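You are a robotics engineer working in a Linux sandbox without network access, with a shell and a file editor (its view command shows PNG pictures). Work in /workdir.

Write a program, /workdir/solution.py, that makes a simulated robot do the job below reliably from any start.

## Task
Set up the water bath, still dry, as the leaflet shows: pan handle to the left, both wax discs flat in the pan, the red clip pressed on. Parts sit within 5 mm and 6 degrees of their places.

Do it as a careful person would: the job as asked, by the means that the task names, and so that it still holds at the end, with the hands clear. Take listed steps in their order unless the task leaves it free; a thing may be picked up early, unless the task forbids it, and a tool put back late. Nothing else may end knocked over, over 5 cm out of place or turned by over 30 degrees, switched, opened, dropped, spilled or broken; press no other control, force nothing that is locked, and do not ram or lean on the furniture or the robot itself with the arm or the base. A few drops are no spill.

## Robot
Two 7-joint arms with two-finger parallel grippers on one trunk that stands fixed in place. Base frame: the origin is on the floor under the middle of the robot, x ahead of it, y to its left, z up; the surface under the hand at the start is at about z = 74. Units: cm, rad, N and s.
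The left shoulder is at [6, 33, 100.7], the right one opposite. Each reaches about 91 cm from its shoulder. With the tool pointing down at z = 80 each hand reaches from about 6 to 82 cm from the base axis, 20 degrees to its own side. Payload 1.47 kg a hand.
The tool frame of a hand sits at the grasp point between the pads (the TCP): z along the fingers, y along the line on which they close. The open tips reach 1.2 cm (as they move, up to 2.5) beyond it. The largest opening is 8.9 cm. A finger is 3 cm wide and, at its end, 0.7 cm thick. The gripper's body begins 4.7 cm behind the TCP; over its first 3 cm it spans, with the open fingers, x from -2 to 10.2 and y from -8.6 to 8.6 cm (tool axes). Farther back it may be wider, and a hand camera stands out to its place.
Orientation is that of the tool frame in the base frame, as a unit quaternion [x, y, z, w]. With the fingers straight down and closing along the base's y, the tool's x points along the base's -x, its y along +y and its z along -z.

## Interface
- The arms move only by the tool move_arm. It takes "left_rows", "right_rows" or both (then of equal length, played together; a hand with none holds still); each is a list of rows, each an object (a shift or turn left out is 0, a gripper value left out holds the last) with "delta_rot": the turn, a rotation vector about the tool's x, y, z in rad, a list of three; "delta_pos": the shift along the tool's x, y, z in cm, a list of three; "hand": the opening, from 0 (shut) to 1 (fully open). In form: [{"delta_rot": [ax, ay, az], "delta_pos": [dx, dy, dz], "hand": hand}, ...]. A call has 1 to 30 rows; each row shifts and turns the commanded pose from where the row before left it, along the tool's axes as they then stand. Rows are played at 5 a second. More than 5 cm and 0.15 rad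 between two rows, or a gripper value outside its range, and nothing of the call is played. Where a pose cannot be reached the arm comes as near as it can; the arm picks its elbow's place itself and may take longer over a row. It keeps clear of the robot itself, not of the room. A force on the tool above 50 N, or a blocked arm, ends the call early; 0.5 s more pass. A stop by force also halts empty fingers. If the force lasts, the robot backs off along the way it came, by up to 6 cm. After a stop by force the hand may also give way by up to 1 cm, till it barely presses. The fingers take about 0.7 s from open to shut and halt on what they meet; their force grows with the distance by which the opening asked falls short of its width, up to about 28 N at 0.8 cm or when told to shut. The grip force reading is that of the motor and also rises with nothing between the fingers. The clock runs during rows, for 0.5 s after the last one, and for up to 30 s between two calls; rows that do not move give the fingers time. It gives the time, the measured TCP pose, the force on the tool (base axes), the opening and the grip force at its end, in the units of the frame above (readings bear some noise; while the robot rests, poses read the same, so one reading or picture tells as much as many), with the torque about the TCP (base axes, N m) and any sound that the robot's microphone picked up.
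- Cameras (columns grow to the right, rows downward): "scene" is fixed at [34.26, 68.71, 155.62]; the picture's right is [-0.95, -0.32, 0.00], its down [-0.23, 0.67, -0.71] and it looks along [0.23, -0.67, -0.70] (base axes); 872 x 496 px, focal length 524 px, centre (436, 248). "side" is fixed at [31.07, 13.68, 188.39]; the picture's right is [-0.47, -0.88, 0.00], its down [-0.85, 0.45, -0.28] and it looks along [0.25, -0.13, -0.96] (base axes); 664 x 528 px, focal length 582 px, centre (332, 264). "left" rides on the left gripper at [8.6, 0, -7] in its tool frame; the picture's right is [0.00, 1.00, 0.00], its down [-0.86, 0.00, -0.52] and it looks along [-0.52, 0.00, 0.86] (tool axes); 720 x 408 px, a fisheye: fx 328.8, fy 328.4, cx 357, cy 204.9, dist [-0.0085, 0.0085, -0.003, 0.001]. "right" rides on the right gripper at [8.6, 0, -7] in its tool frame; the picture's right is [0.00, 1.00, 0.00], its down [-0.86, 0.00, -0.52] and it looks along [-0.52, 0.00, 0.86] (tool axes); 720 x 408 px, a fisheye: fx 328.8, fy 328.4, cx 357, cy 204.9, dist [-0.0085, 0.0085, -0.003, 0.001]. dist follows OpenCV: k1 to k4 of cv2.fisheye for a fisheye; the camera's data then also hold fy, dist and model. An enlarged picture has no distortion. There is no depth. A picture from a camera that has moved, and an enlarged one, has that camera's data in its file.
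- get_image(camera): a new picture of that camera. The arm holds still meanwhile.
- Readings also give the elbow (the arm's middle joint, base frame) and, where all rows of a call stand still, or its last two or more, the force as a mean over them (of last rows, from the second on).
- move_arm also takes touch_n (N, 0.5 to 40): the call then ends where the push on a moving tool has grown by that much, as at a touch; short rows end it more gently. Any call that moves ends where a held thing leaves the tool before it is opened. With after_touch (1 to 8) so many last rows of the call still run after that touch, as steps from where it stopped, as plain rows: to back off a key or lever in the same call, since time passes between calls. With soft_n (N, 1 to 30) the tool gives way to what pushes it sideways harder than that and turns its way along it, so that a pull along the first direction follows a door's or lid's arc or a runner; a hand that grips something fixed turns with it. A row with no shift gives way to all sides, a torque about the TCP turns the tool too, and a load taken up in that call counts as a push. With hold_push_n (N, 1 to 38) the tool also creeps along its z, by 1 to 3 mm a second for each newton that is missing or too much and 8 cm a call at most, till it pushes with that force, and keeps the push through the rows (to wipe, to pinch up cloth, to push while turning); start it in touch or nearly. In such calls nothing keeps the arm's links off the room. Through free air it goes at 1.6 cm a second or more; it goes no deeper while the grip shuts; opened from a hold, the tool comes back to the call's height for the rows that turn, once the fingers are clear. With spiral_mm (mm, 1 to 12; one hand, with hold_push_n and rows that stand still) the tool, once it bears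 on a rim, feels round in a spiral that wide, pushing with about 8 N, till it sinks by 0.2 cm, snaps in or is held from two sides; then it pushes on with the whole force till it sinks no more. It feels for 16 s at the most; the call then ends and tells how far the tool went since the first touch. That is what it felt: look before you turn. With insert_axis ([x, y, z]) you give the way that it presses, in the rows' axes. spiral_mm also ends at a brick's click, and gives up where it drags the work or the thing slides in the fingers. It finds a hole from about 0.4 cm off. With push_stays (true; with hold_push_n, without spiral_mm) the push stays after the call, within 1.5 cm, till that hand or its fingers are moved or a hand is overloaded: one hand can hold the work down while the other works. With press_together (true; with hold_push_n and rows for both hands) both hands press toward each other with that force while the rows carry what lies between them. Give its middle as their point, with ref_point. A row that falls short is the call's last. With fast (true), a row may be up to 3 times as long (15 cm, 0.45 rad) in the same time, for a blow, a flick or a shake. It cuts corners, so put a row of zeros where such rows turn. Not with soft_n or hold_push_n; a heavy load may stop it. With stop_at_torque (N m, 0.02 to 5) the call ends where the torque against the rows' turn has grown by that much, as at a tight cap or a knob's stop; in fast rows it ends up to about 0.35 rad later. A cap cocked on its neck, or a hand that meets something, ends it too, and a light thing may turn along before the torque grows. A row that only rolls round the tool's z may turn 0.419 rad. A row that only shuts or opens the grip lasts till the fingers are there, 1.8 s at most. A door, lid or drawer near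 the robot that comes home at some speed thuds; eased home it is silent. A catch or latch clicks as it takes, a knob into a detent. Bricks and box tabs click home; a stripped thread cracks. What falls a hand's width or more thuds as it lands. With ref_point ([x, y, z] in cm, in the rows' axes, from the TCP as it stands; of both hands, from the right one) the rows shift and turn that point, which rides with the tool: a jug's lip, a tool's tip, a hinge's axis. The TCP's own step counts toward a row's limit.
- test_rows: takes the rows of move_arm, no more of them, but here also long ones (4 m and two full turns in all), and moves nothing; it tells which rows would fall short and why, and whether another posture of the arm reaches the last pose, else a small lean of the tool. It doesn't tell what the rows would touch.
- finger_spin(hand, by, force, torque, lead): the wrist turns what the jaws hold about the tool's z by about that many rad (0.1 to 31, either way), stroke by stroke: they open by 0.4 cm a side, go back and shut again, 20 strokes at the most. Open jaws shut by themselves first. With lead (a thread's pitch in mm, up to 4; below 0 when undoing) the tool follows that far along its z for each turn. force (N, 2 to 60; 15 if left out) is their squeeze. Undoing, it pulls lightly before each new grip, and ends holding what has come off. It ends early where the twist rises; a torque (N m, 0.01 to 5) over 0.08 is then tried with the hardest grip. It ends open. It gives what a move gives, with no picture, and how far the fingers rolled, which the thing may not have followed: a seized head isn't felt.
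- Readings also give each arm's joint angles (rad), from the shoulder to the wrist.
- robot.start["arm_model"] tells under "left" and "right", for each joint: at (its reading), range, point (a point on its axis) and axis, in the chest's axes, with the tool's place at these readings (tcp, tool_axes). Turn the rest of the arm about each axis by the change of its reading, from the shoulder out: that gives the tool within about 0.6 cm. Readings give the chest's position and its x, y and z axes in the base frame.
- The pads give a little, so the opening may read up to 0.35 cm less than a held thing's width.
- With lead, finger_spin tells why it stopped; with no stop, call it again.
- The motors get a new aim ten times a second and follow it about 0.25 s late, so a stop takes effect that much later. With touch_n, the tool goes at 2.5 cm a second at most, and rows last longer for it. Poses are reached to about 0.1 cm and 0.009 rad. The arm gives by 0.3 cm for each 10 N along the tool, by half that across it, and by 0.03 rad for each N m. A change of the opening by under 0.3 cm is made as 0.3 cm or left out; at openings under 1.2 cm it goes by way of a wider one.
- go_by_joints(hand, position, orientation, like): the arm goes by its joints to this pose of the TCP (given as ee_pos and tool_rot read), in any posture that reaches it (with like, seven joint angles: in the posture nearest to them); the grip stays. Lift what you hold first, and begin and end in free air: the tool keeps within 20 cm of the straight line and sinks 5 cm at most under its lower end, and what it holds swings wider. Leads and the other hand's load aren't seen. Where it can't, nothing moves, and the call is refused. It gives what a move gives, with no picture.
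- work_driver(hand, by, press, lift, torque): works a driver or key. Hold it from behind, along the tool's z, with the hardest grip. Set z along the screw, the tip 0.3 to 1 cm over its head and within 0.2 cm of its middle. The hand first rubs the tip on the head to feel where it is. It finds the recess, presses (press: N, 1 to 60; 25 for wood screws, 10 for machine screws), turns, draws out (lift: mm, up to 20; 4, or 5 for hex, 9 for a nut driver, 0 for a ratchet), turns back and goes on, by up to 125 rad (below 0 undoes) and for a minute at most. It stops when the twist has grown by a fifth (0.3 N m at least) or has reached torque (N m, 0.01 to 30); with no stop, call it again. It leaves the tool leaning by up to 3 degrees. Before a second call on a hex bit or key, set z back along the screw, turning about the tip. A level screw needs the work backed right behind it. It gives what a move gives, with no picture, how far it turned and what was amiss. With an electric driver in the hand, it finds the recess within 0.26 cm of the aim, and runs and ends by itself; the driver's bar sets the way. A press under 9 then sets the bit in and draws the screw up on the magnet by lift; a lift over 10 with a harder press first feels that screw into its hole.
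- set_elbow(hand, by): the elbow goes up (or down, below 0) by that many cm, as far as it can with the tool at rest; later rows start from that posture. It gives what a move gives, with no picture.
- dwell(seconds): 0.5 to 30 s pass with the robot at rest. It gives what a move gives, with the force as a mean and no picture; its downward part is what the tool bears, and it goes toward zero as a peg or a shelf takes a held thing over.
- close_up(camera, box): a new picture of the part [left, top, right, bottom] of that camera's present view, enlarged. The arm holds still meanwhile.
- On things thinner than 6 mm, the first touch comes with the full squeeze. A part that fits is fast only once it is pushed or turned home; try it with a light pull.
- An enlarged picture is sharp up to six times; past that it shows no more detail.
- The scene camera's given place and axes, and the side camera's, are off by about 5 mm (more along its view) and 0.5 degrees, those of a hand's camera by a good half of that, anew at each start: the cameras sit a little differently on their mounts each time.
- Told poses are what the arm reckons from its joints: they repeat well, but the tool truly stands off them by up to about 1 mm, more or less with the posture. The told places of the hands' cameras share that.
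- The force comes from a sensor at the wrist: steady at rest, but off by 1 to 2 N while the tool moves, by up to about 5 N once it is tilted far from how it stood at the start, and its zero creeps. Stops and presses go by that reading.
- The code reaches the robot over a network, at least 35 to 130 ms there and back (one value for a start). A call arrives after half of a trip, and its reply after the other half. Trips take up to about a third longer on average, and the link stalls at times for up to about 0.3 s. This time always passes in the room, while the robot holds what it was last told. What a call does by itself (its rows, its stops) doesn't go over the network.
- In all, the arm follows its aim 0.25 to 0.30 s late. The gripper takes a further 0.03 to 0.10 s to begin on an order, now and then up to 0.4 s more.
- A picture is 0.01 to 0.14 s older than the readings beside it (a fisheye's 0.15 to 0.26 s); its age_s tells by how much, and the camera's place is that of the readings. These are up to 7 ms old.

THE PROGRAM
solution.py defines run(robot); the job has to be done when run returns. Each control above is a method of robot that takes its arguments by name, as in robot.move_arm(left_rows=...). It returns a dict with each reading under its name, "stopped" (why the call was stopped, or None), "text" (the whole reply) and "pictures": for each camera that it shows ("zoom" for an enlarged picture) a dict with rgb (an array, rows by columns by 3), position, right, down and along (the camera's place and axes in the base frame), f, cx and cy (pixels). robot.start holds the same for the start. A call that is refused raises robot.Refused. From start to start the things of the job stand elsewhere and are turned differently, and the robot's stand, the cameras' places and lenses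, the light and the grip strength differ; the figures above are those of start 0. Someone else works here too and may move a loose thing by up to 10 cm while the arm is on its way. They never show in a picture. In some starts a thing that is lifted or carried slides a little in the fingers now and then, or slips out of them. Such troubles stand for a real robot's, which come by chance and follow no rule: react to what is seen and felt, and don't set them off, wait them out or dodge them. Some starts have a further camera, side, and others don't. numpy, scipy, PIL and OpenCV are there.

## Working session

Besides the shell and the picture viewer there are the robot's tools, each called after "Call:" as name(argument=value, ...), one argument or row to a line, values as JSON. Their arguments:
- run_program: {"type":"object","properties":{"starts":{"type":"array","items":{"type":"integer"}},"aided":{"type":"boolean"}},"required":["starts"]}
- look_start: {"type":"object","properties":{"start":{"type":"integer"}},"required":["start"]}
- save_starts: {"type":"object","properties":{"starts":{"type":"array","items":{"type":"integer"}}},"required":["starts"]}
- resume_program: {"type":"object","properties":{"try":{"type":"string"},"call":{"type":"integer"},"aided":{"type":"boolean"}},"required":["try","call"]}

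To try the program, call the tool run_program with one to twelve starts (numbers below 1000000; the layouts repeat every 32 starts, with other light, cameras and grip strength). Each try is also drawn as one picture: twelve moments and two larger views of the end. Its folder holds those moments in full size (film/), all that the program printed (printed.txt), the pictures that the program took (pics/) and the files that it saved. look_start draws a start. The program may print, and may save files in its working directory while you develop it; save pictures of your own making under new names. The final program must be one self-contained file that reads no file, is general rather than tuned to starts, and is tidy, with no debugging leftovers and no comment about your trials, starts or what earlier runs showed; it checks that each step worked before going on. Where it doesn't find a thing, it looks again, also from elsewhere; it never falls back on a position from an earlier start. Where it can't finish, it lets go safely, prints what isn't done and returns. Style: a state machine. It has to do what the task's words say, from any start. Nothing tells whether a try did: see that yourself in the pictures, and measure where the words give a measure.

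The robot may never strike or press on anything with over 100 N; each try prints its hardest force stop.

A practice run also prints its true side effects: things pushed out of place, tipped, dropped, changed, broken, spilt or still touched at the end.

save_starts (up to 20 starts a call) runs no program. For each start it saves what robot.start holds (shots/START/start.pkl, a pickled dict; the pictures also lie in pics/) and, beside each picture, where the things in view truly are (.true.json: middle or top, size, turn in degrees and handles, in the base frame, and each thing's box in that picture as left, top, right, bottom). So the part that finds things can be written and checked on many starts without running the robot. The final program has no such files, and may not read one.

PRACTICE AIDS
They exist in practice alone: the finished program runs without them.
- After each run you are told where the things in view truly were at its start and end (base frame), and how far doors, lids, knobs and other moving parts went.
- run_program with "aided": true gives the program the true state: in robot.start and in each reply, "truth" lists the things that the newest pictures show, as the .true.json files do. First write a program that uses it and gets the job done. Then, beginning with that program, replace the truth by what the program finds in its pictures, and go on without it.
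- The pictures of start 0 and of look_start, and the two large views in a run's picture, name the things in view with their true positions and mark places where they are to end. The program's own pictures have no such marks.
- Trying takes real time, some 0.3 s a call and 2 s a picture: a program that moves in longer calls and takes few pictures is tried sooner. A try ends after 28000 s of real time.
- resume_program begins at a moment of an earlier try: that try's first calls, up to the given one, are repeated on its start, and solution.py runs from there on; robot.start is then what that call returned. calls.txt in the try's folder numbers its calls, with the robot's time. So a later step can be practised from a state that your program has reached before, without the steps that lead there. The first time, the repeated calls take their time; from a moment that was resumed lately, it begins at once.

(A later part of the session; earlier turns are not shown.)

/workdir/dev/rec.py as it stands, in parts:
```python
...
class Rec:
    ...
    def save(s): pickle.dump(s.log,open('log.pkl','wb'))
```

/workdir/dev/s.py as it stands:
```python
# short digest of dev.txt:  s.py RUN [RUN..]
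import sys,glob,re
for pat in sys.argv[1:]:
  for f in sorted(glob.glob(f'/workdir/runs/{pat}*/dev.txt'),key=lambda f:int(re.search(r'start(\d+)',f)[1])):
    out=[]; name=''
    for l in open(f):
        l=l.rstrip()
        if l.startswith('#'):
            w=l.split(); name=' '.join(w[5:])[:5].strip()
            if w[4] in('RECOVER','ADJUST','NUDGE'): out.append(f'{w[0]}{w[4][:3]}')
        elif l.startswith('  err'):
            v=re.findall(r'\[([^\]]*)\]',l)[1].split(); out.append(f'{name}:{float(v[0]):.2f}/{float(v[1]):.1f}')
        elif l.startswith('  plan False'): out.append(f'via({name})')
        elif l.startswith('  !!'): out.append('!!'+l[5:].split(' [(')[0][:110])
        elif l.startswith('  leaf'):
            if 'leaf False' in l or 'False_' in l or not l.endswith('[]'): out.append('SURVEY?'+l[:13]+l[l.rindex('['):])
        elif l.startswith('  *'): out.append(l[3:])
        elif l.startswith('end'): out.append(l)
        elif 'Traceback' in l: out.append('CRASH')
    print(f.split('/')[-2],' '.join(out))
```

View /workdir/runs/059_start209/film.png

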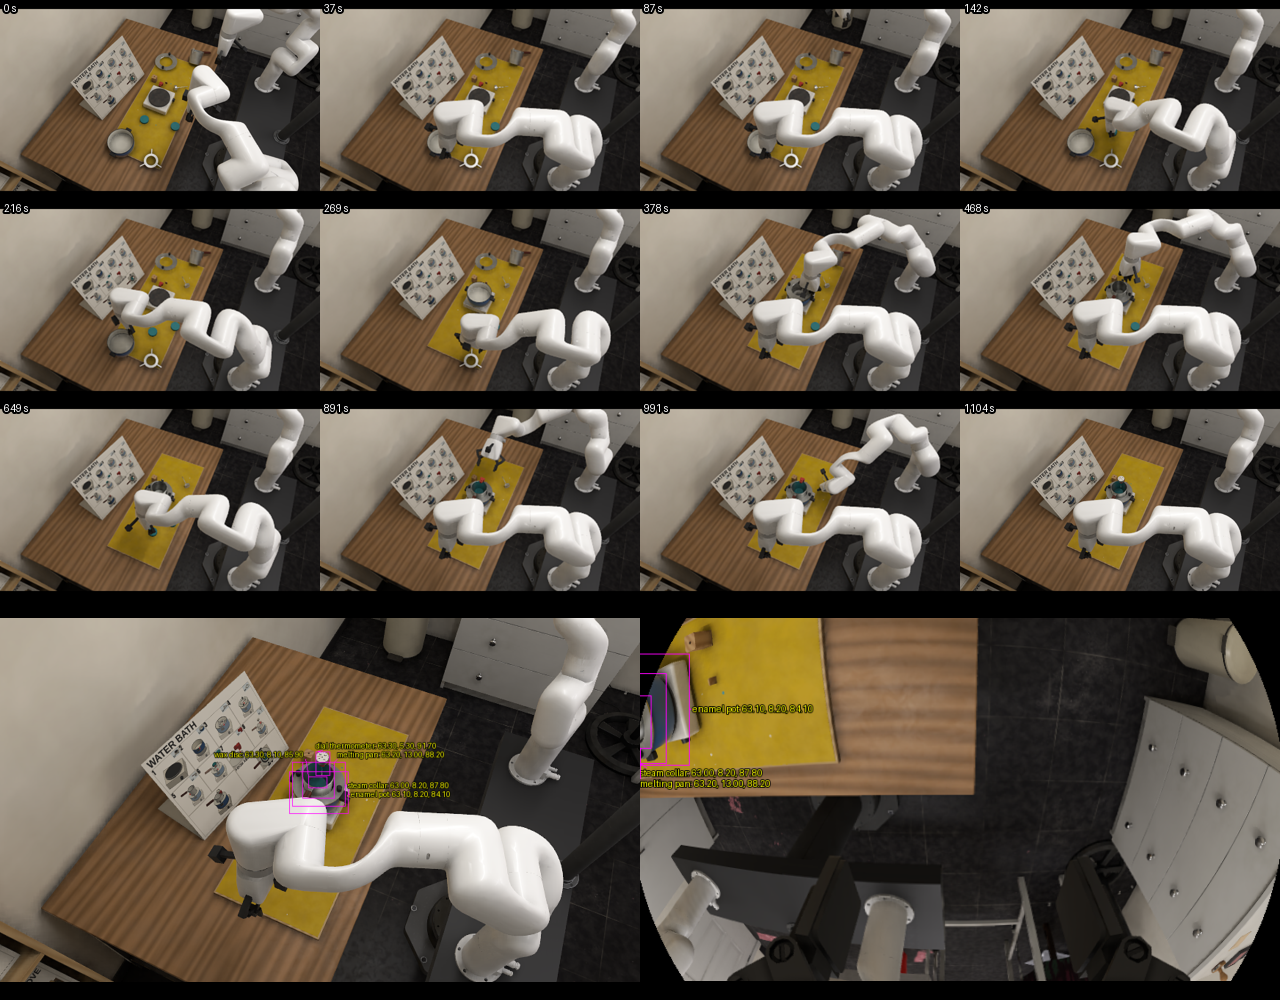

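```bash
cd /workdir && python3 dev/s.py 059 | grep -c CRASH; python3 dev/s.py 059 | sed 's/.*FINAL/FINAL/' | cut -c1-250; grep -n -B12 -A6 '!!' runs/059_start180/dev.txt | cut -c1-220 | head -70
```

```text
0
FINAL pot:0.05/0.1 tri:0.02/0.2 col:0.06/0.5 pan:0.14/0.8 low:0.18/0.0 upp:0.05/0.0 cli:0.00/0.0 the:0.06/1.1 end #537 t1017 w1390
FINAL pot:0.18/0.3 tri:0.04/0.4 col:0.14/0.2 pan:0.07/0.4 low:0.18/0.0 upp:0.25/0.0 cli:0.00/0.0 the:0.06/0.0 end #542 t1007 w1445
FINAL pot:0.08/0.4 tri:0.12/0.2 col:0.09/0.4 pan:0.08/0.2 low:0.08/0.0 upp:0.07/0.0 cli:0.00/0.0 the:0.02/1.2 end #581 t1067 w1456
FINAL pot:0.20/0.0 tri:0.11/0.3 col:0.07/0.5 pan:0.03/0.1 low:0.03/0.0 upp:0.05/0.0 cli:0.00/0.0 the:0.03/0.0 end #527 t975 w1396
FINAL pot:0.09/0.4 tri:0.05/0.0 col:0.10/0.4 pan:0.04/0.0 low:0.11/0.0 upp:0.04/0.0 cli:0.00/0.0 the:0.06/0.0 end #497 t966 w1368
FINAL pot:0.05/0.4 tri:0.12/0.1 col:0.22/0.8 pan:0.09/0.9 low:0.18/0.0 upp:0.07/0.0 cli:0.00/0.0 the:0.05/0.0 end #565 t1097 w1560
FINAL pot:0.10/0.6 tri:0.13/0.2 col:0.04/0.2 pan:0.04/0.2 low:0.17/0.0 upp:0.11/0.0 cli:0.00/0.0 the:0.03/0.0 end #496 t948 w1326
FINAL pot:0.18/0.4 tri:0.10/0.4 col:0.20/0.1 pan:0.07/0.2 low:0.03/0.0 upp:0.23/0.0 cli:0.00/0.0 the:0.05/0.0 end #529 t958 w1435
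FINAL pot:0.13/0.1 tri:0.08/0.0 col:0.03/0.1 pan:0.11/0.5 low:0.24/0.0 upp:0.20/0.0 cli:0.00/0.0 the:0.07/0.0 end #501 t908 w1297
FINAL pot:0.06/0.2 tri:0.10/0.2 col:0.04/0.0 pan:0.13/0.3 low:0.08/0.0 upp:0.07/0.0 cli:0.00/0.0 the:0.06/0.0 end #498 t964 w1394
FINAL pot:0.17/0.2 tri:0.13/0.2 col:0.06/0.2 pan:0.06/0.8 low:0.23/0.0 upp:0.21/0.0 cli:0.00/0.0 the:0.06/0.0 end #536 t961 w1358
FINAL pot:0.07/0.1 tri:0.04/0.0 col:0.16/0.1 pan:0.22/0.3 low:0.28/0.0 upp:0.26/0.0 cli:0.00/0.0 the:0.10/1.2 end #588 t1104 w1582
45-   #128 move_arm stop: stopped in row 12 (left hand): touch [] [-0.8 -0.1  0. ]
46-#131 t240 w425 cpu40 CHECK trivet
47-  #139 inspect trivet 0.75 [0.75 0.75] 582 d [ 0.15  0.02  0.02  0.18 -0.17  0.02] at [63.25 12.95 81.57] tilt 0.0 hd 30.2
48-  err [0.   0.15 0.02] [0.15 0.24]
49-#139 t253 w440 cpu41 CHOOSE trivet
50-#139 t253 w440 cpu41 CHECK collar
51-  #147 inspect collar 0.86 [0.84 0.87] 544 d [-0.07  0.05 -0.07  0.   -0.   -0.26] at [ 69.07 -15.49  75.31] tilt 0.0 hd 90.0
52-#147 t275 w463 cpu42 PLAN collar
53-  plan True 0.2 r w3.49 g5.1 c0.0 sl8 at[ 63.22 -15.76  78.13] cam-90 -> r w3.49 g4.2 c0.1 sl8 at[57.24 12.69 89.23] cam-90
54-#147 t275 w463 cpu42 PICK collar
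55-  #152 glance collar 0.84 [0.84] 244 d [-0.05  0.04 -0.   -0.    0.    0.1 ] at [ 69.02 -15.45  75.31] tilt 0.0 hd 90.1
56-  #159 measure_grip collar 0.26 [0.26] 214 d [0. 0. 0. 0. 0. 0.] at [ 69.02 -16.14  79.74] tilt 7.6 hd 90.2
57:  !! Trouble('the collar is not seen in the fingers') [(array([ 0.51,  0.58, -0.32,  1.7 ,  0.4 ,  0.89,  1.55]), array([ 63.17, -16.44,  82.54]))]
58-#159 t302 w493 cpu43 RECOVER collar
59-   #163 move_arm stop: stopped in row 7 (right hand): touch [] [-0.4  0.2 -0.8]
60-#165 t313 w514 cpu44 SURVEY collar
61-  leaf True cal [(np.True_, array([-0.03, -0.14,  0.21, -0.04,  0.  ,  0.23])), (np.True_, array([-0.03,  0.35,  0.22,  0.12,  0.09,  0.07]))] []
62-#185 t339 w548 cpu49 REVIEW collar
63-  #193 inspect pot 0.83 [0.92 0.74] 412 d [ 0.11 -0.04  0.   -0.   -0.    0.13] at [63.17 12.94 81.08] tilt 0.0 hd -89.7
64-  #201 inspect trivet 0.79 [0.79 0.8 ] 582 d [-0.02 -0.    0.04  0.   -0.    0.04] at [63.23 12.95 81.61] tilt 0.0 hd 30.3
65-#201 t369 w577 cpu51 CHOOSE collar
66-#201 t369 w580 cpu54 CHECK collar
67-  #210 inspect collar 0.74 [0.76 0.71] 543 d [-0.14  0.06 -0.    0.    0.    0.96] at [ 69.69 -16.67  75.33] tilt 0.0 hd 90.2
68-#210 t389 w600 cpu55 PLAN collar
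69-  plan True 0.2 r w3.49 g5.1 c0.0 sl8 at[ 67.93 -22.26  78.14] cam-15 -> r w3.49 g4.2 c0.1 sl8 at[61.38  7.35 89.23] cam-15
70-#210 t389 w601 cpu55 PICK collar
71-  #213 glance collar 0.72 [0.72] 235 d [-0.06 -0.02 -0.   -0.   -0.   -1.2 ] at [ 69.63 -16.69  75.33] tilt 0.0 hd 89.0
72-  #220 measure_grip collar 0.18 [0.18] 195 d [0. 0. 0. 0. 0. 0.] at [ 68.92 -16.53  79.74] tilt 6.3 hd 89.3
73:  !! Trouble('the collar is not seen in the fingers') [(array([ 0.38,  0.59, -0.22,  1.7 ,  0.08,  0.74,  0.42]), array([ 67.09, -22.08,  82.58]))]
74-#220 t407 w626 cpu56 RECOVER collar
75-   #224 move_arm stop: stopped in row 7 (right hand): touch [] [-0.2 -0.1 -0.6]
76-#226 t418 w647 cpu57 SURVEY collar
77-  leaf True cal [(np.True_, array([-0.03, -0.15,  0.21, -0.07, -0.  ,  0.23])), (np.True_, array([-0.03,  0.35,  0.22,  0.17,  0.1 ,  0.08]))] []
78-#245 t443 w681 cpu62 REVIEW collar
79-  #253 inspect pot 0.83 [0.92 0.75] 413 d [ 0.01 -0.01  0.02 -0.   -0.   -0.04] at [63.17 12.93 81.1 ] tilt 0.0 hd -89.8
```

```bash
cd /workdir && cat src/80_skills.py
```

```text
# ---------------------------------------------------------------------------------------------
# Skills
# ---------------------------------------------------------------------------------------------

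# The box that is searched, and the left hand's places to look from, as (TCP, yaw, lean) with
# angles in degrees; the right hand's are their mirror images.
WORKSPACE = np.array([(36, -62, 72), (100, 62, 88)])
FIRST_STATIONS = [((61, 40, 115), 0, 22), ((61, 13, 115), 0, 22)]
LAST_STATIONS = [((54, 48, 116), -50, 15), ((64, 24, 112), -80, 25), ((57, 9, 114), -20, 30)]

# The yaws and the leans, in degrees, from which close-ups are chosen.
TOP_VIEWS = range(0, 360, 30), (0, 18, 36, 54)
SIDE_VIEWS = range(30, 151, 15), (-36, -24, -12, 0)

POOR_SCORE, GOOD_SCORE, FINE_SCORE, SURE_SCORE = 0.35, 0.45, 0.6, 0.7
TOUCH, FIRM_TOUCH, MOST_PUSH = 2.5, 7.0, 45.0


class Lost(Trouble):
    """A thing is not where it was believed to be."""


class Worker:
    """Moves the arms about the scene, looks at it, and keeps what is known of it up to date."""

    def __init__(self, robot):
        self.arms = [Arm(robot, side) for side in ("left", "right")]
        self.scene = Scene()
        self.arm = None
        self.held = None
        self.grip = None
        self.unloaded = 0.0

    def arms_for(self, T):
        """The arms, the better one to work at a pose with first; the one at work is favoured."""
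        return sorted(self.arms, key=lambda arm: np.linalg.norm(arm.chain.points[0] - T[:3, 3]) - 8 * (arm is self.arm))

    def travel(self, arm, target, gap=None):
        """Take a hand through free air to a pose, with the other hand out of the way."""
        if self.arm not in (None, arm) or (arm.swivel > 1.2 and not self.held):
            self.park()
        self.arm = arm
        load = [(self.held.shape, inverse(self.grip.tool))] if self.held else []
        self.steer(arm, target, self.scene.things(self.held), gap, load)

    def steer(self, arm, target, things, gap, load=()):
        """Take a hand and its load to a pose between some things, and keep its elbow up."""
        bodies = [(hand_shape(arm.gap if gap is None else min(arm.gap, gap)), np.eye(4)), *load]
        arm.follow(route(arm, target, bodies, self.scene, things), gap=gap)
        if target is arm.parking and arm.swivel > 0.4:
            arm.go_by_joints(target)
        elif 0.4 < arm.swivel < 1.3 and arm.joints[1] > 0.3:
            arm.raise_elbow()

    def park(self):
        if self.arm:
            self.steer(self.arm, self.arm.parking, self.scene.things(), FULL_GAP)
        self.arm = None

    # Looking

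    def stations(self, thorough):
        """Rounds of (arm, tool pose) to look from: over the workspace, over the bath, and from elsewhere.
        With each comes the worth that a find must then have, or None if it is too early to search."""
        def spread(stations):
            return [(arm, pose((x, y * arm.outward, z), tool_down(yaw * arm.outward * DEG, lean * DEG)))
                    for arm in sorted(self.arms, key=lambda arm: arm is not self.arm)
                    for (x, y, z), yaw, lean in stations]

        yield spread(FIRST_STATIONS), None if thorough else LEAST_WORTH
        if self.scene.warmer.pose is not None:
            arm = self.arms_for(self.scene.warmer.pose)[0]
            tools = [camera_over(self.scene.warmer.pose[:3, 3] + shift, tool_down(-30 * DEG * arm.outward, lean * DEG))
                     for shift, lean in (((1, 0, 42), 30), ((-9, 5 * arm.outward, 39), 45))]
            yield [(arm, tool) for tool in tools], LEAST_WORTH
        yield spread(LAST_STATIONS), DOUBTFUL_WORTH

    def survey(self, thorough):
        """Look over the workspace and find all that is not in its place yet."""
        views = []
        for stations, least in self.stations(thorough):
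            for arm, tool in stations:
                self.travel(arm, tool, FULL_GAP)
                if not arm.calibrated:
                    arm.calibrate()
                    arm.set_gap(FULL_GAP)
                views.append(arm.look())
            if self.find_fixtures(views) and least and self.find_parts(views, least):
                return

    def find_fixtures(self, views):
        """Find the warmer, which is fixed to the board, and the leaflet.  Returns whether the warmer is known."""
        scene = self.scene
        if scene.warmer.pose is None or scene.warmer.misses:
            fit = search(WARMER_LOOKS, views, [(Evidence(views, *WORKSPACE), np.arange(77, 83.1, 0.8))], [])
            if fit is None:
                return False
            scene.warmer.pose = levelled(fit.pose, WARMER.centre)
        else:
            self.follow_board(views)
        if scene.leaflet is None:
            behind = apply(scene.warmer.pose, BOARD.outline)[:, 0].max() + 1.5
            evidence = Evidence(views, (behind, *WORKSPACE[0, 1:]), WORKSPACE[1])
            fit = search(LEAFLET_LOOKS, views, [(evidence, [scene.table_level])], [], SLIDING)
            scene.leaflet = (LEAFLET, fit.pose) if fit else (LEAFLET_ROOM, scene.warmer.pose @ LEAFLET_ROOM_PLACE)
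        return True

    def follow_board(self, views):
        """If the board has been shifted, take all that stands on it to have gone along."""
        warmer = self.scene.warmer
        fit = warmer.fit([warmer.pose], views, self.scene.things(warmer), SLIDING)
        if fit.score > GOOD_SCORE and separation(fit.pose, warmer.pose)[0] > 0.35:
            change = fit.pose @ inverse(warmer.pose)
            for part in [warmer] + self.scene.parts:
                if part.pose is not None:
                    part.pose = change @ part.pose

    def area_around(self, views, centre, half_width, top):
        """Evidence about a point, and all the heights up to `top` at which a thing may lie."""
        low = centre * [1, 1, 0] + (-half_width, -half_width, WORKSPACE[0, 2])
        high = centre * [1, 1, 0] + (half_width, half_width, top)
        return Evidence(views, low, high), np.arange(self.scene.table_level, top, 0.65)

    def find_parts(self, views, least):
        """Search the board and the table, and at any height the bath and where a part last was.
        A doubtful find is only taken for the next part, which is then looked at from close by."""
        scene = self.scene
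        loose = {part: part.pose for part in scene.parts if not part.placed}
        for part in loose:
            part.pose = None
        top = max(apply(T, shape.outline)[:, 2].max() for shape, T in scene.things() if shape.radius < 15)
        areas = [(Evidence(views, *WORKSPACE), (scene.board_level, scene.table_level)),
                 self.area_around(views, scene.warmer.pose[:3, 3], 14, top + 1)]
        for part, last in loose.items():
            others = scene.things()
            hints = [scene.warmer.pose @ stand for stand in part.stands if not part.picks]
            hints += [scene.seat(part)] * scene.in_turn(part) * (part.picks > 0) + [last] * (last is not None)
            nearby = [] if last is None else [self.area_around(views, last[:3, 3], 14, scene.board_level + 6)]
            fit = search(part.looks, views, areas + nearby, others, hints=hints, misses=part.misses,
                         least=least if scene.in_turn(part) else LEAST_WORTH)
            if fit:
                part.pose = part.settled(fit, views, others).pose
                if abs(part.pose[2, 3] - scene.board_level) < 0.3:
                    part.pose[2, 3] = scene.board_level
        lower, upper = scene.discs
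        if not lower.placed and upper.pose is not None and (
                lower.pose is None or separation(upper.pose, scene.seat(lower))[0] < 2):
            lower.pose, upper.pose = upper.pose, lower.pose
        return all(part.pose is not None for part in loose)

    def inspect(self, part):
        """Measure a part's pose from close by.  If it fits poorly, see whether it lies otherwise."""
        scene, others = self.scene, self.scene.things(part)
        views = self.close_views(part)
        fit = part.settled(part.fit([part.pose], views, others), views, others)
        if fit.score < SURE_SCORE and part.base is not None:
            centre = apply(part.pose, part.shape.centre)
            area = self.area_around(views, centre, 2 * part.shape.radius + 2, centre[2] + 1)
            found = search(part.looks, views, [area], others, sure=1.0)
            starts = [fit.pose @ pose(R=turn(spin * EZ)) for spin in both(7 * DEG)]
            for start in starts + ([found.pose] if found else []):
                other = part.settled(part.fit([start], views, others), views, others)
                if other.score > fit.score + 0.06:
                    fit = other
        singles = [part.fit([fit.pose], [view], others, UNTURNED) for view in views]
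        if fit.score < GOOD_SCORE or any(score < POOR_SCORE and one.score < FINE_SCORE
                                         for score, one in zip(fit.scores, singles)):
            part.misses.append(part.pose)
            raise Lost(f"the {part.name} is not where it was")
        part.pose = fit.pose
        if len(views) == 2 and all(one.score > FINE_SCORE and one.count > 100 for one in singles):
            self.arm.reconcile(views, [apply(one.pose, part.shape.centre) for one in singles])
        lower, upper = scene.discs
        if part is upper and lower.placed:
            starts = [lower.pose] + [shifted(lower.pose, shift) for shift in 0.5 * ring_points(6)]
            fit = lower.fit(starts, views, scene.things(lower), SHIFTING)
            if fit.score > SURE_SCORE and fit.count > 20:
                lower.pose = fit.pose

    def close_views(self, part):
        """Close-ups of a part from two sides, by the first arm that gets there."""
        scene = self.scene
        for arm in self.arms_for(part.pose):
            views = []
            with suppress(NoWay):
                for tool in vantages(arm, part.shape, part.pose, scene.things(part), scene.ground(), TOP_VIEWS, 3):
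                    self.travel(arm, tool, FULL_GAP)
                    views.append(arm.look(part.outline(1.2)))
            if views:
                return views
        raise Trouble(f"no hand can look at the {part.name} from close by")

    def glance(self, part):
        """Follow a part at rest in one more view, if enough of it shows.  Returns how far it lay off."""
        view, others = self.arm.look(part.outline(1.2)), self.scene.things(part)
        if len(visible_edges(part.shape, part.pose, view, others)) < 85:
            return 0.0
        fit = part.fit([part.pose], [view], others, SHIFTING if part.placed else SLIDING)
        if fit.score < FINE_SCORE:
            freer = part.fit([part.pose], [view], others, UNTURNED)
            if freer.score > FINE_SCORE and abs(freer.pose[2, 3] - part.pose[2, 3]) < 0.6:
                fit = freer
        if fit.score < GOOD_SCORE:
            raise Lost(f"the {part.name} is not where it was")
        moved, part.pose = np.linalg.norm((fit.pose - part.pose)[:2, 3]), fit.pose
        return moved

    def measure_grip(self):
        """See how the held part sits in the fingers."""
        arm, part, in_tool = self.arm, self.held, inverse(self.grip.tool)
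        part.pose = arm.tool @ in_tool
        view = arm.look(part.outline(1.15))
        tool = arm.seen_tool
        axes = np.kron(np.eye(2), tool[:3, :3])
        starts = [tool @ pose(slide * EZ, turn(swing * DEG * EY)) @ in_tool
                  for slide, swing in [(0, swing) for swing in either_way(6, 14, 25)] + [(0.4, 0)]]
        fit = part.fit(starts, [view], self.scene.things(part), axes @ IN_FINGERS @ axes.T)
        if fit.score < GOOD_SCORE:
            raise Trouble(f"the {part.name} is not seen in the fingers")
        part.pose, self.grip = fit.pose, Grasp(inverse(fit.pose) @ tool, self.grip.width)

    def watch(self):
        """With the other hand's camera, see from the side how the held part stands over its base.
        Only what shows across the lines of sight is trusted."""
        holder, part, scene = self.arm, self.held, self.scene
        watcher = next(arm for arm in self.arms if arm is not holder)
        part.pose = holder.tool @ inverse(self.grip.tool)
        hand, views = [(hand_shape(holder.gap), holder.tool)], []
        points = np.vstack([part.outline(1.4), scene.seat(part)[:3, 3] + 2.5 * ring_points(8) - 3 * EZ])
        tools = vantages(watcher, part.shape, part.pose, scene.things(part) + hand, scene.ground(), SIDE_VIEWS, 5)
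        try:
            with suppress(NoWay):
                for tool in tools:
                    self.steer(watcher, tool, scene.things() + hand, FULL_GAP)
                    views.append(watcher.look(points))
        finally:
            if tools:
                self.steer(watcher, watcher.parking, scene.things() + hand, FULL_GAP)
        fits = {thing: thing.fit([thing.pose], views, scene.things(thing) + hand, hold)
                for thing, hold in ((part, FREE), (part.base, LEVEL))}
        if min(fit.score for fit in fits.values()) < GOOD_SCORE:
            return
        sights = unit([view.eye - scene.seat(part)[:3, 3] for view in views])
        across = len(views) * np.eye(3) - sights.T @ sights
        for thing, fit in fits.items():
            shift = fit.pose[:3, 3] - thing.pose[:3, 3]
            thing.pose = shifted(fit.pose, -np.linalg.solve(np.eye(3) + 20 * across, shift))
        self.grip = Grasp(inverse(part.pose) @ holder.tool, self.grip.width)

    # Handling

    def feel_towards(self, target, way, slow=0.8):
        """Move to a pose, slowly over the last stretch along `way`.  Returns whether a touch ended it."""
        stopped = None
        if (target[:3, 3] - self.arm.aim[:3, 3]) @ unit(way) > slow:
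            stopped = self.arm.move([shifted(target, -slow * unit(way))], step=0.4, touch_n=TOUCH)
        return bool(stopped or self.arm.move([target], step=0.12, touch_n=TOUCH))

    def approach(self, part, hold, gap):
        """Bring a hand to its standoff.  Returns whether the part still lies as planned."""
        self.travel(hold.arm, shifted(hold.tool, hold.standoff), gap)
        return self.glance(part) < 0.5

    def grasp(self, part, hold):
        """From the standoff, close the fingers on a part."""
        arm, tool = hold.arm, part.pose @ hold.grasp.tool
        self.arm.follow([shifted(tool, hold.standoff)])
        if self.feel_towards(tool, -hold.standoff) and separation(arm.tool, tool)[0] > 0.3:
            arm.move([shifted(tool, hold.standoff)])
            raise Lost(f"the fingers met something on their way to the {part.name}")
        if not arm.squeeze(hold.grasp.width) or abs(arm.gap - hold.grasp.width) > 0.45:
            arm.set_gap(hold.gap)
            arm.move([shifted(tool, hold.standoff)])
            raise Lost(f"the fingers missed the {part.name}")
        self.held, self.grip = part, hold.grasp

    def lift(self, shift):
        start = self.arm.aim
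        self.arm.follow([shifted(start, up * EZ) for up in (0.2, 0.6)] + [shifted(start, shift)], step=1.2)

    def lower(self, hold, beyond):
        """Lower the held part till it touches, or is so far `beyond` the place of a hold.  Where
        it catches on the way, try next where the way in is then most likely to be; where it has
        begun to go in, push more firmly."""
        arm, part, axes = self.arm, self.held, hold.place[:3, :2]
        doubt, steps = np.array(part.doubt), np.linspace(-3, 3, 61)
        grid = np.stack(np.meshgrid(steps, steps, indexing="ij"), axis=-1)
        offsets, belief = grid * doubt, np.exp(-0.5 * np.sum(grid ** 2, axis=-1))
        reach = np.hypot(0.7 * np.array(part.play), 0.025) / (doubt * (steps[1] - steps[0]))
        rim = -np.inf
        for _ in range(int(5 * np.prod(doubt / part.play)) + 1):
            chance = ndimage.gaussian_filter(belief, reach, mode="constant")
            goal = shifted(hold.tool, axes @ offsets[np.unravel_index(chance.argmax(), chance.shape)])
            over, under = shifted(goal, (arm.aim[2, 3] - goal[2, 3]) * EZ), shifted(goal, -beyond * EZ)
            stopped = arm.move([over, under], step=0.13, touch_n=TOUCH)
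            rim = max(rim, arm.tool[2, 3])
            if stopped and goal[2, 3] + part.guided < arm.tool[2, 3] < rim - 0.12:
                stopped = arm.move([under], step=0.13, touch_n=FIRM_TOUCH)
            miss = arm.tool[:3, 3] - hold.tool[:3, 3]
            if stopped and not arm.squeeze(self.grip.width):
                raise Trouble(f"the {part.name} slipped out")
            if not stopped or miss[2] < part.guided:
                return
            belief *= 1 - 0.85 * np.exp(-0.5 * np.sum(((offsets - miss @ axes) / part.play) ** 2, axis=-1))
            arm.move([shifted(arm.aim, (rim + 0.35 - arm.aim[2, 3]) * EZ)])
        self.lift(1.5 * EZ)
        raise Trouble(f"the {part.name} catches on its way down")

    def release(self, hold):
        """Open the fingers and draw them back."""
        arm, part = self.arm, self.held
        part.pose, self.held = arm.tool @ inverse(self.grip.tool), None
        arm.set_gap(hold.gap)
        self.arm.follow([shifted(arm.aim, hold.standoff)], step=1.0)

    def touch(self, hold):
        """Set the shut fingertips on a part.  Returns whether they met it."""
        self.travel(hold.arm, shifted(hold.tool, hold.standoff), 0)
        self.arm.follow([hold.tool], step=0.5)
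        self.unloaded = self.arm.push
        return self.feel_towards(shifted(hold.tool, -1.5 * EZ), -EZ, 1.8)

    def leave(self, hold):
        """Draw the shut fingertips back from a touch."""
        self.arm.move([shifted(self.arm.aim, 0.8 * EZ)], step=0.4)
        self.arm.rest()
        self.arm.follow([shifted(hold.tool, hold.standoff)], step=1.0)

    def slide(self, hold, shift, push):
        """Set the shut fingertips on a part and draw it along.  Returns whether they met it."""
        met = self.touch(hold)
        if met:
            path = [self.arm.aim] * 4 + [shifted(self.arm.aim, shift)]
            self.arm.move(path, step=0.4, hold_push_n=push + max(self.unloaded, 0))
        return met

    def shove(self, move):
        """Set the shut fingertips down beside a part and push it along.  Returns by what shift."""
        hold, arm = move.pick, move.pick.arm
        shift = (move.put.place - hold.place)[:3, 3]
        self.travel(arm, shifted(hold.tool, hold.standoff), 0)
        if not self.feel_towards(hold.tool, -hold.standoff):
            arm.move([shifted(move.put.tool, RUN_UP * unit(shift))], step=0.3, touch_n=FIRM_TOUCH)
        arm.move([shifted(arm.aim, -RUN_UP * unit(shift))])
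        done = unit(shift) * max((arm.tool - hold.tool)[:3, 3] @ unit(shift), 0)
        arm.follow([shifted(arm.aim, move.put.standoff if np.any(done) else hold.standoff)], step=1.0)
        return done

    def push_home(self):
        """From a touch, bear down harder and harder till something snaps.  The arm's give to the
        sides is made up for, as it would tip the work.  Returns whether it snapped."""
        arm = self.arm
        touch, first_aim, arm.heard = arm.tool, arm.aim, ""
        while "snap" not in arm.heard and arm.push - self.unloaded < MOST_PUSH and touch[2, 3] - arm.tool[2, 3] < 1.5:
            step = 0.8 * np.concatenate([touch[:3, 3] - arm.tool[:3, 3], rotvec(touch[:3, :3] @ arm.tool[:3, :3].T)])
            step[2] = -0.25
            if arm.move([nudged(arm.aim, step, arm.aim[:3, 3])]):
                break
        arm.move([first_aim], step=0.4)
        return "snap" in arm.heard

    def withdraw(self, things):
        """Rise from whatever the hand has come to, as far as there is room between some things.
        An empty hand may also draw back along its fingers."""
        arm = self.arm
        hand, arm.aim = hand_shape(arm.gap), arm.tool
        ways = [EZ] if self.held else [EZ, -arm.aim[:3, 2]]
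        least, path = min(LEAST_ROOM, clearance(hand, arm.aim, things, 1) - 0.1), [arm.aim]
        while len(path) <= 10 and path[-1][2, 3] < self.scene.board_level + 24:
            steps = [shifted(path[-1], way) for way in ways]
            rooms = np.where(arm.chain.solve(steps)[1], [clearance(hand, T, things, 1) for T in steps], -np.inf)
            if rooms.max() < least:
                break
            path.append(steps[rooms.argmax()])
        arm.move(path, step=1.1)

    def set_down(self, place=None):
        """Put the held part on the board, at best at a given place."""
        planner = Planner(self.scene, [self.arm], self.held, [self.grip])
        stances = (self.held.looks.stances[0], (self.arm.tool @ inverse(self.grip.tool))[:3, :3])
        spots = (self.held.alike(T) for stance in stances for places in planner.free_spots(stance) for T in places)
        for places in itertools.chain([] if place is None else [[place]], spots):
            raised = [shifted(T, up * EZ) for T in places for up in (0, 0.3, 0.7, 1.5, 3)]
            hold = planner.sites(raised, planner.now, LIFT)[0].hold(0)
            if hold:
                with suppress(NoWay):
                    self.travel(self.arm, shifted(hold.tool, LIFT * EZ))
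                    self.feel_towards(shifted(hold.tool, -3.5 * EZ), -EZ, 4.5)
                    self.release(hold)
                    return
        self.let_go()

    def free_hand(self):
        """Get the hand that was at work empty and clear."""
        arm, part = self.arm, self.held
        if arm is None:
            return
        if part:
            part.pose = arm.tool @ inverse(self.grip.tool)
            if not arm.squeeze(self.grip.width):
                self.held = None
                self.scene.let_fall(part)
            elif part.placed:
                self.feel_towards(shifted(arm.aim, -1.5 * EZ), -EZ, 1.5)
                arm.set_gap(self.grip.width + 0.7)
                self.held = part = None
        self.withdraw(self.scene.things(part))
        if self.held:
            self.set_down()

    def let_go(self):
        """Lower what the hand holds till it touches, and open."""
        arm = self.arm
        self.feel_towards(shifted(arm.aim, (self.scene.table_level - arm.aim[2, 3]) * EZ), -EZ)
        arm.set_gap(self.grip.width + 1.0)
        self.held.pose, self.held = arm.tool @ inverse(self.grip.tool), None
        self.withdraw(self.scene.things())
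```

```bash
cd /workdir && ls runs/059_start180/ ; ls runs/059_start180/pics | head -100 | tr '\n' ' '; sed -n '150,166p;208,226p' runs/059_start180/calls.txt | cut -c1-200; sed -n 80,100p runs/059_start180/dev.txt | cut -c1-200
```

```text
calls.txt
dev.txt
film
film.png
joints.txt
pics
printed.txt
s000_START.pkl
s002_SURVEY.pkl
s038_CHECK.pkl
s038_CHOOSE.pkl
s038_REVIEW.pkl
s045_PICK.pkl
s045_PLAN.pkl
s056_SET_DOWN.pkl
s062_CHECK.pkl
s062_CHOOSE.pkl
s069_PICK.pkl
s069_PLAN.pkl
s079_CARRY.pkl
s086_PLACE.pkl
s093_CHECK.pkl
s101_CHECK.pkl
s101_CHOOSE.pkl
s107_PICK.pkl
s107_PLAN.pkl
s117_CARRY.pkl
s123_PLACE.pkl
s131_CHECK.pkl
s139_CHECK.pkl
s139_CHOOSE.pkl
s147_PICK.pkl
s147_PLAN.pkl
s159_RECOVER.pkl
s165_SURVEY.pkl
s185_REVIEW.pkl
s201_CHECK.pkl
s201_CHOOSE.pkl
s210_PICK.pkl
s210_PLAN.pkl
s220_RECOVER.pkl
s226_SURVEY.pkl
s245_REVIEW.pkl
s261_CHECK.pkl
s261_CHOOSE.pkl
s269_PICK.pkl
s269_PLAN.pkl
s280_CARRY.pkl
s286_PLACE.pkl
s293_CHECK.pkl
s303_CHECK.pkl
s303_CHOOSE.pkl
s310_PICK.pkl
s310_PLAN.pkl
s322_CARRY.pkl
s328_PLACE.pkl
s336_CHECK.pkl
s342_CHECK.pkl
s342_CHOOSE.pkl
s348_PICK.pkl
s348_PLAN.pkl
s358_CARRY.pkl
s365_PLACE.pkl
s368_CHECK.pkl
s374_CHECK.pkl
s374_CHOOSE.pkl
s380_PICK.pkl
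s380_PLAN.pkl
s390_CARRY.pkl
s396_PLACE.pkl
s399_CHECK.pkl
s406_CHOOSE.pkl
s406_NUDGE.pkl
s413_CHECK.pkl
s419_CHECK.pkl
s419_CHOOSE.pkl
s432_PICK.pkl
s432_PLAN.pkl
s442_CARRY.pkl
s449_ALIGN.pkl
s458_PLACE.pkl
s462_CHECK.pkl
s468_PRESS.pkl
s486_REVIEW.pkl
s511_CHECK.pkl
s511_CHOOSE.pkl
s517_PICK.pkl
s517_PLAN.pkl
s529_CARRY.pkl
s535_ALIGN.pkl
s543_PLACE.pkl
s549_CHECK.pkl
s555_CHOOSE.pkl
s555_REVIEW.pkl
s579_CHOOSE.pkl
s579_FINISH.pkl
solution.py
v038_insp_warme.jpg
v045_insp_therm.jpg
v049_glan_therm.jpg
v056_meas_therm.jpg
v069_insp_pot.jpg
v072_glan_pot.jpg
v079_meas_pot.jpg
v083_meas_pot.jpg
v089_meas_pot.jpg
v101_insp_pot.jpg
v107_insp_trive.jpg
v110_glan_trive.jpg
v117_meas_trive.jpg
v120_meas_trive.jpg
v122_glan_pot.jpg
v127_meas_trive.jpg
v139_insp_trive.jpg
v147_insp_colla.jpg
v152_glan_colla.jpg
v159_meas_colla.jpg
v193_insp_pot.jpg
v201_insp_trive.jpg
v210_insp_colla.jpg
v213_glan_colla.jpg
v220_meas_colla.jpg
v253_insp_pot.jpg
v261_insp_trive.jpg
v269_insp_colla.jpg
v273_glan_colla.jpg
v280_meas_colla.jpg
v283_meas_colla.jpg
v285_glan_pot.jpg
v289_meas_colla.jpg
v303_insp_colla.jpg
v310_insp_pan.jpg
v315_glan_pan.jpg
v322_meas_pan.jpg
v325_meas_pan.jpg
v327_glan_colla.jpg
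v332_meas_pan.jpg
v342_insp_pan.jpg
v348_insp_lower.jpg
v351_glan_lower.jpg
v358_meas_lower.jpg
v362_meas_lower.jpg
v364_glan_pan.jpg
v374_insp_lower.jpg
v380_insp_upper.jpg
v383_glan_upper.jpg
v390_meas_upper.jpg
v393_meas_upper.jpg
v395_glan_pan.jpg
v406_insp_upper.jpg
v419_insp_upper.jpg
v425_insp_pan.jpg
v432_insp_clip.jpg
v435_glan_clip.jpg
v442_meas_clip.jpg
v446_meas_clip.jpg
v448_glan_pan.jpg
v457_watch_clip.jpg
v468_insp_clip.jpg
v493_insp_colla.jpg
v499_insp_pan.jpg
v505_insp_upper.jpg
v511_insp_clip.jpg
v517_insp_therm.jpg
v522_glan_therm.jpg
v529_meas_therm.jpg
v532_meas_therm.jpg
v534_glan_clip.jpg
v542_watch_therm.jpg
v555_insp_therm.jpg
v561_insp_colla.jpg
v567_insp_pan.jpg
v573_insp_upper.jpg
v579_insp_therm.jpg
000_left.json 000_left.png 000_right.json 000_right.png 000_scene.json 000_scene.png 000_side.json 000_side.png 007_zoom.json 007_zoom.png 011_zoom.json 011_zoom.png 014_zoom.json 014_zoom.png 018_zoom.json 018_zoom.png 024_zoom.json 024_zoom.png 028_zoom.json 028_zoom.png 031_zoom.json 031_zoom.png 035_zoom.json 035_zoom.png 042_zoom.json 042_zoom.png 047_zoom.json 047_zoom.png 051_zoom.json 051_zoom.png 056_zoom.json 056_zoom.png 061_zoom.json 061_zoom.png 070_zoom.json 070_zoom.png 083_zoom.json 083_zoom.png 086_zoom.json 086_zoom.png 090_zoom.json 090_zoom.png 098_zoom.json 098_zoom.png 103_zoom.json 103_zoom.png 105_zoom.json 105_zoom.png 110_zoom.json 110_zoom.png 119_zoom.json 119_zoom.png 124_zoom.json 124_zoom.png 127_zoom.json 127_zoom.png 131_zoom.json 131_zoom.png 134_zoom.json 134_zoom.png 142_zoom.json 142_zoom.png 146_zoom.json 146_zoom.png 148_zoom.json 148_zoom.png 154_zoom.json 154_zoom.png 162_zoom.json 162_zoom.png 167_zoom.json 167_zoom.png 172_zoom.json 172_zoom.png 177_zoom.json 177_zoom.png 183_zoom.json 183_zoom.png 190_zoom.json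 190_zoom.png 200_zoom.json 200_zoom.png 203_zoom.json 203_zoom.png 209_zoom.json 209_zoom.png 212_zoom.json 212_zoom.png 215_zoom.json 215_zoom.png 218_zoom.json 218_zoom.png 222_zoom.json 222_zoom.png 227_zoom.json 227_zoom.png 231_zoom.json 231_zoom.png 236_zoom.json 236_zoom.png 150 290.6 s move_arm
151 291.6 s dwell
152 291.7 s close_up
153 292.6 s move_arm
154 295.2 s move_arm
155 297.2 s move_arm
156 298.4 s move_arm
157 300.7 s move_arm
158 301.8 s dwell
159 301.8 s close_up
160 303.1 s move_arm
161 305.9 s move_arm
162 308.4 s move_arm
163 310.3 s move_arm
164 311.3 s move_arm
165 312.9 s move_arm
166 317.1 s move_arm
208 387.9 s set_elbow
209 388.9 s dwell
210 389.0 s close_up
211 395.6 s move_arm
212 396.6 s dwell
213 396.7 s close_up
214 397.6 s move_arm
215 400.2 s move_arm
216 402.2 s move_arm
217 403.4 s move_arm
218 405.7 s move_arm
219 406.7 s dwell
220 406.8 s close_up
221 408.1 s move_arm
222 411.0 s move_arm
223 413.4 s move_arm
224 415.4 s move_arm
225 416.4 s move_arm
226 417.8 s move_arm
  #261 inspect trivet 0.82 [0.82 0.81] 582 d [-0.01  0.01  0.02 -0.    0.    0.  ] at [63.22 12.96 81.63] tilt 0.0 hd 30.3
#261 t474 w716 cpu64 CHOOSE collar
#261 t474 w719 cpu66 CHECK collar
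  #269 inspect collar 0.91 [0.92 0.9 ] 542 d [-0.13  0.04 -0.05  0.    0.    0.14] at [ 68.84 -15.01  75.28] tilt 0.0 hd 87.2
#269 t494 w739 cpu67 PLAN collar
  plan True 0.3 r w3.49 g5.1 c0.0 sl8 at[ 63.17 -16.51  78.1 ] cam-78 -> r w3.49 g4.2 c0.1 sl8 at[57.57 11.15 89.25] cam-75
#269 t494 w739 cpu67 PICK collar
  #273 glance collar 0.83 [0.83] 238 d [-0.02  0.09  0.   -0.   -0.    0.02] at [ 68.81 -14.92  75.28] tilt 0.0 hd 87.2
  #280 measure_grip collar 0.84 [0.84] 212 d [-0.05 -0.03 -0.01 -0.22 -0.36  1.43] at [ 68.95 -15.47  79.77] tilt 0.3 hd 88.7
#280 t519 w762 cpu68 CARRY collar
  #283 measure_grip collar 0.78 [0.78] 212 d [ 0.   -0.    0.01  0.04 -0.09  0.05] at [63.24 13.03 88.94] tilt 0.5 hd 89.6
  #285 glance pot 0.7 [0.7] 105 d [-0.09  0.07  0.    0.   -0.    0.  ] at [63.08 13.   81.1 ] tilt 0.0 hd -89.8
#286 t527 w776 cpu69 PLACE collar
  #289 measure_grip collar 0.81 [0.81] 212 d [ 0.01  0.   -0.01 -0.01 -0.09 -0.11] at [63.06 13.01 87.31] tilt 0.2 hd 90.0
   #290 move_arm stop: stopped in row 12 (right hand): touch [] [0.1 0.3 0.6]
#293 t538 w794 cpu70 CHECK collar
  #303 inspect collar 0.83 [0.85 0.81] 542 d [ 0.12 -0.07  0.05 -0.04  0.12  0.04] at [63.18 12.92 86.48] tilt 0.0 hd 90.5
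  err [0.04 0.07 0.05] [0.09 0.46]
#303 t560 w812 cpu71 CHOOSE collar
#303 t560 w812 cpu71 CHECK pan
  #310 inspect pan 0.8 [0.8  0.79] 1109 d [-0.14  0.07 -0.07  0.    0.    0.12] at [ 52.55 -11.68  75.26] tilt 0.0 hd 52.4
```

```bash
cd /workdir && python3 -c "
from PIL import Image
fs=['v152_glan_colla','v159_meas_colla','v220_meas_colla','v280_meas_colla']
ims=[Image.open('runs/059_start180/'+f+'.jpg').convert('RGB') for f in fs]
ims=[i.resize((640,int(i.height*640/i.width))) for i in ims]
h=max(i.height for i in ims)
o=Image.new('RGB',(1280,2*h))
for k,i in enumerate(ims): o.paste(i,((k%2)*640,(k//2)*h))
o.save('tmp/c180.png')"; grep -h 'not seen in the fingers' runs/05[4-9]_start*/printed.txt | sort | uniq -c; cat runs/05[4-9]_start*/printed.txt | cut -c1-90 | sort | uniq -c | sort -rn | head -30
```

```text
      2 pick: the collar is not seen in the fingers
      2 pick: the pot is not seen in the fingers
     49 The water bath is set up.
      5 pick: the left arm stopped in row 6 (left hand): the held thing left the tool; the command
      3 pick: the thermometer is not where it was
      3 choose: the pan is not in sight
      3 adjust: the collar is not where it was
      2 review: the collar is not where it was
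      2 pick: the upper wax disc is not where it was
      2 pick: the trivet is not where it was
      2 pick: the pot is not seen in the fingers
      2 pick: the lower wax disc is not where it was
      2 pick: the fingers missed the upper wax disc
      2 pick: the fingers missed the lower wax disc
      2 pick: the collar is not where it was
      2 pick: the collar is not seen in the fingers
      1 set_down: the right arm stopped in row 10 (right hand): the held thing left the tool; the 
      1 set_down: the left arm stopped in row 12 (left hand): the held thing left the tool; the co
      1 place: the collar sits badly in the fingers
      1 place: the clip catches on its way down
      1 carry: the left arm stopped in row 7 (left hand): the held thing left the tool; the comman
      1 carry: the left arm stopped in row 5 (left hand): the held thing left the tool; the comman
```

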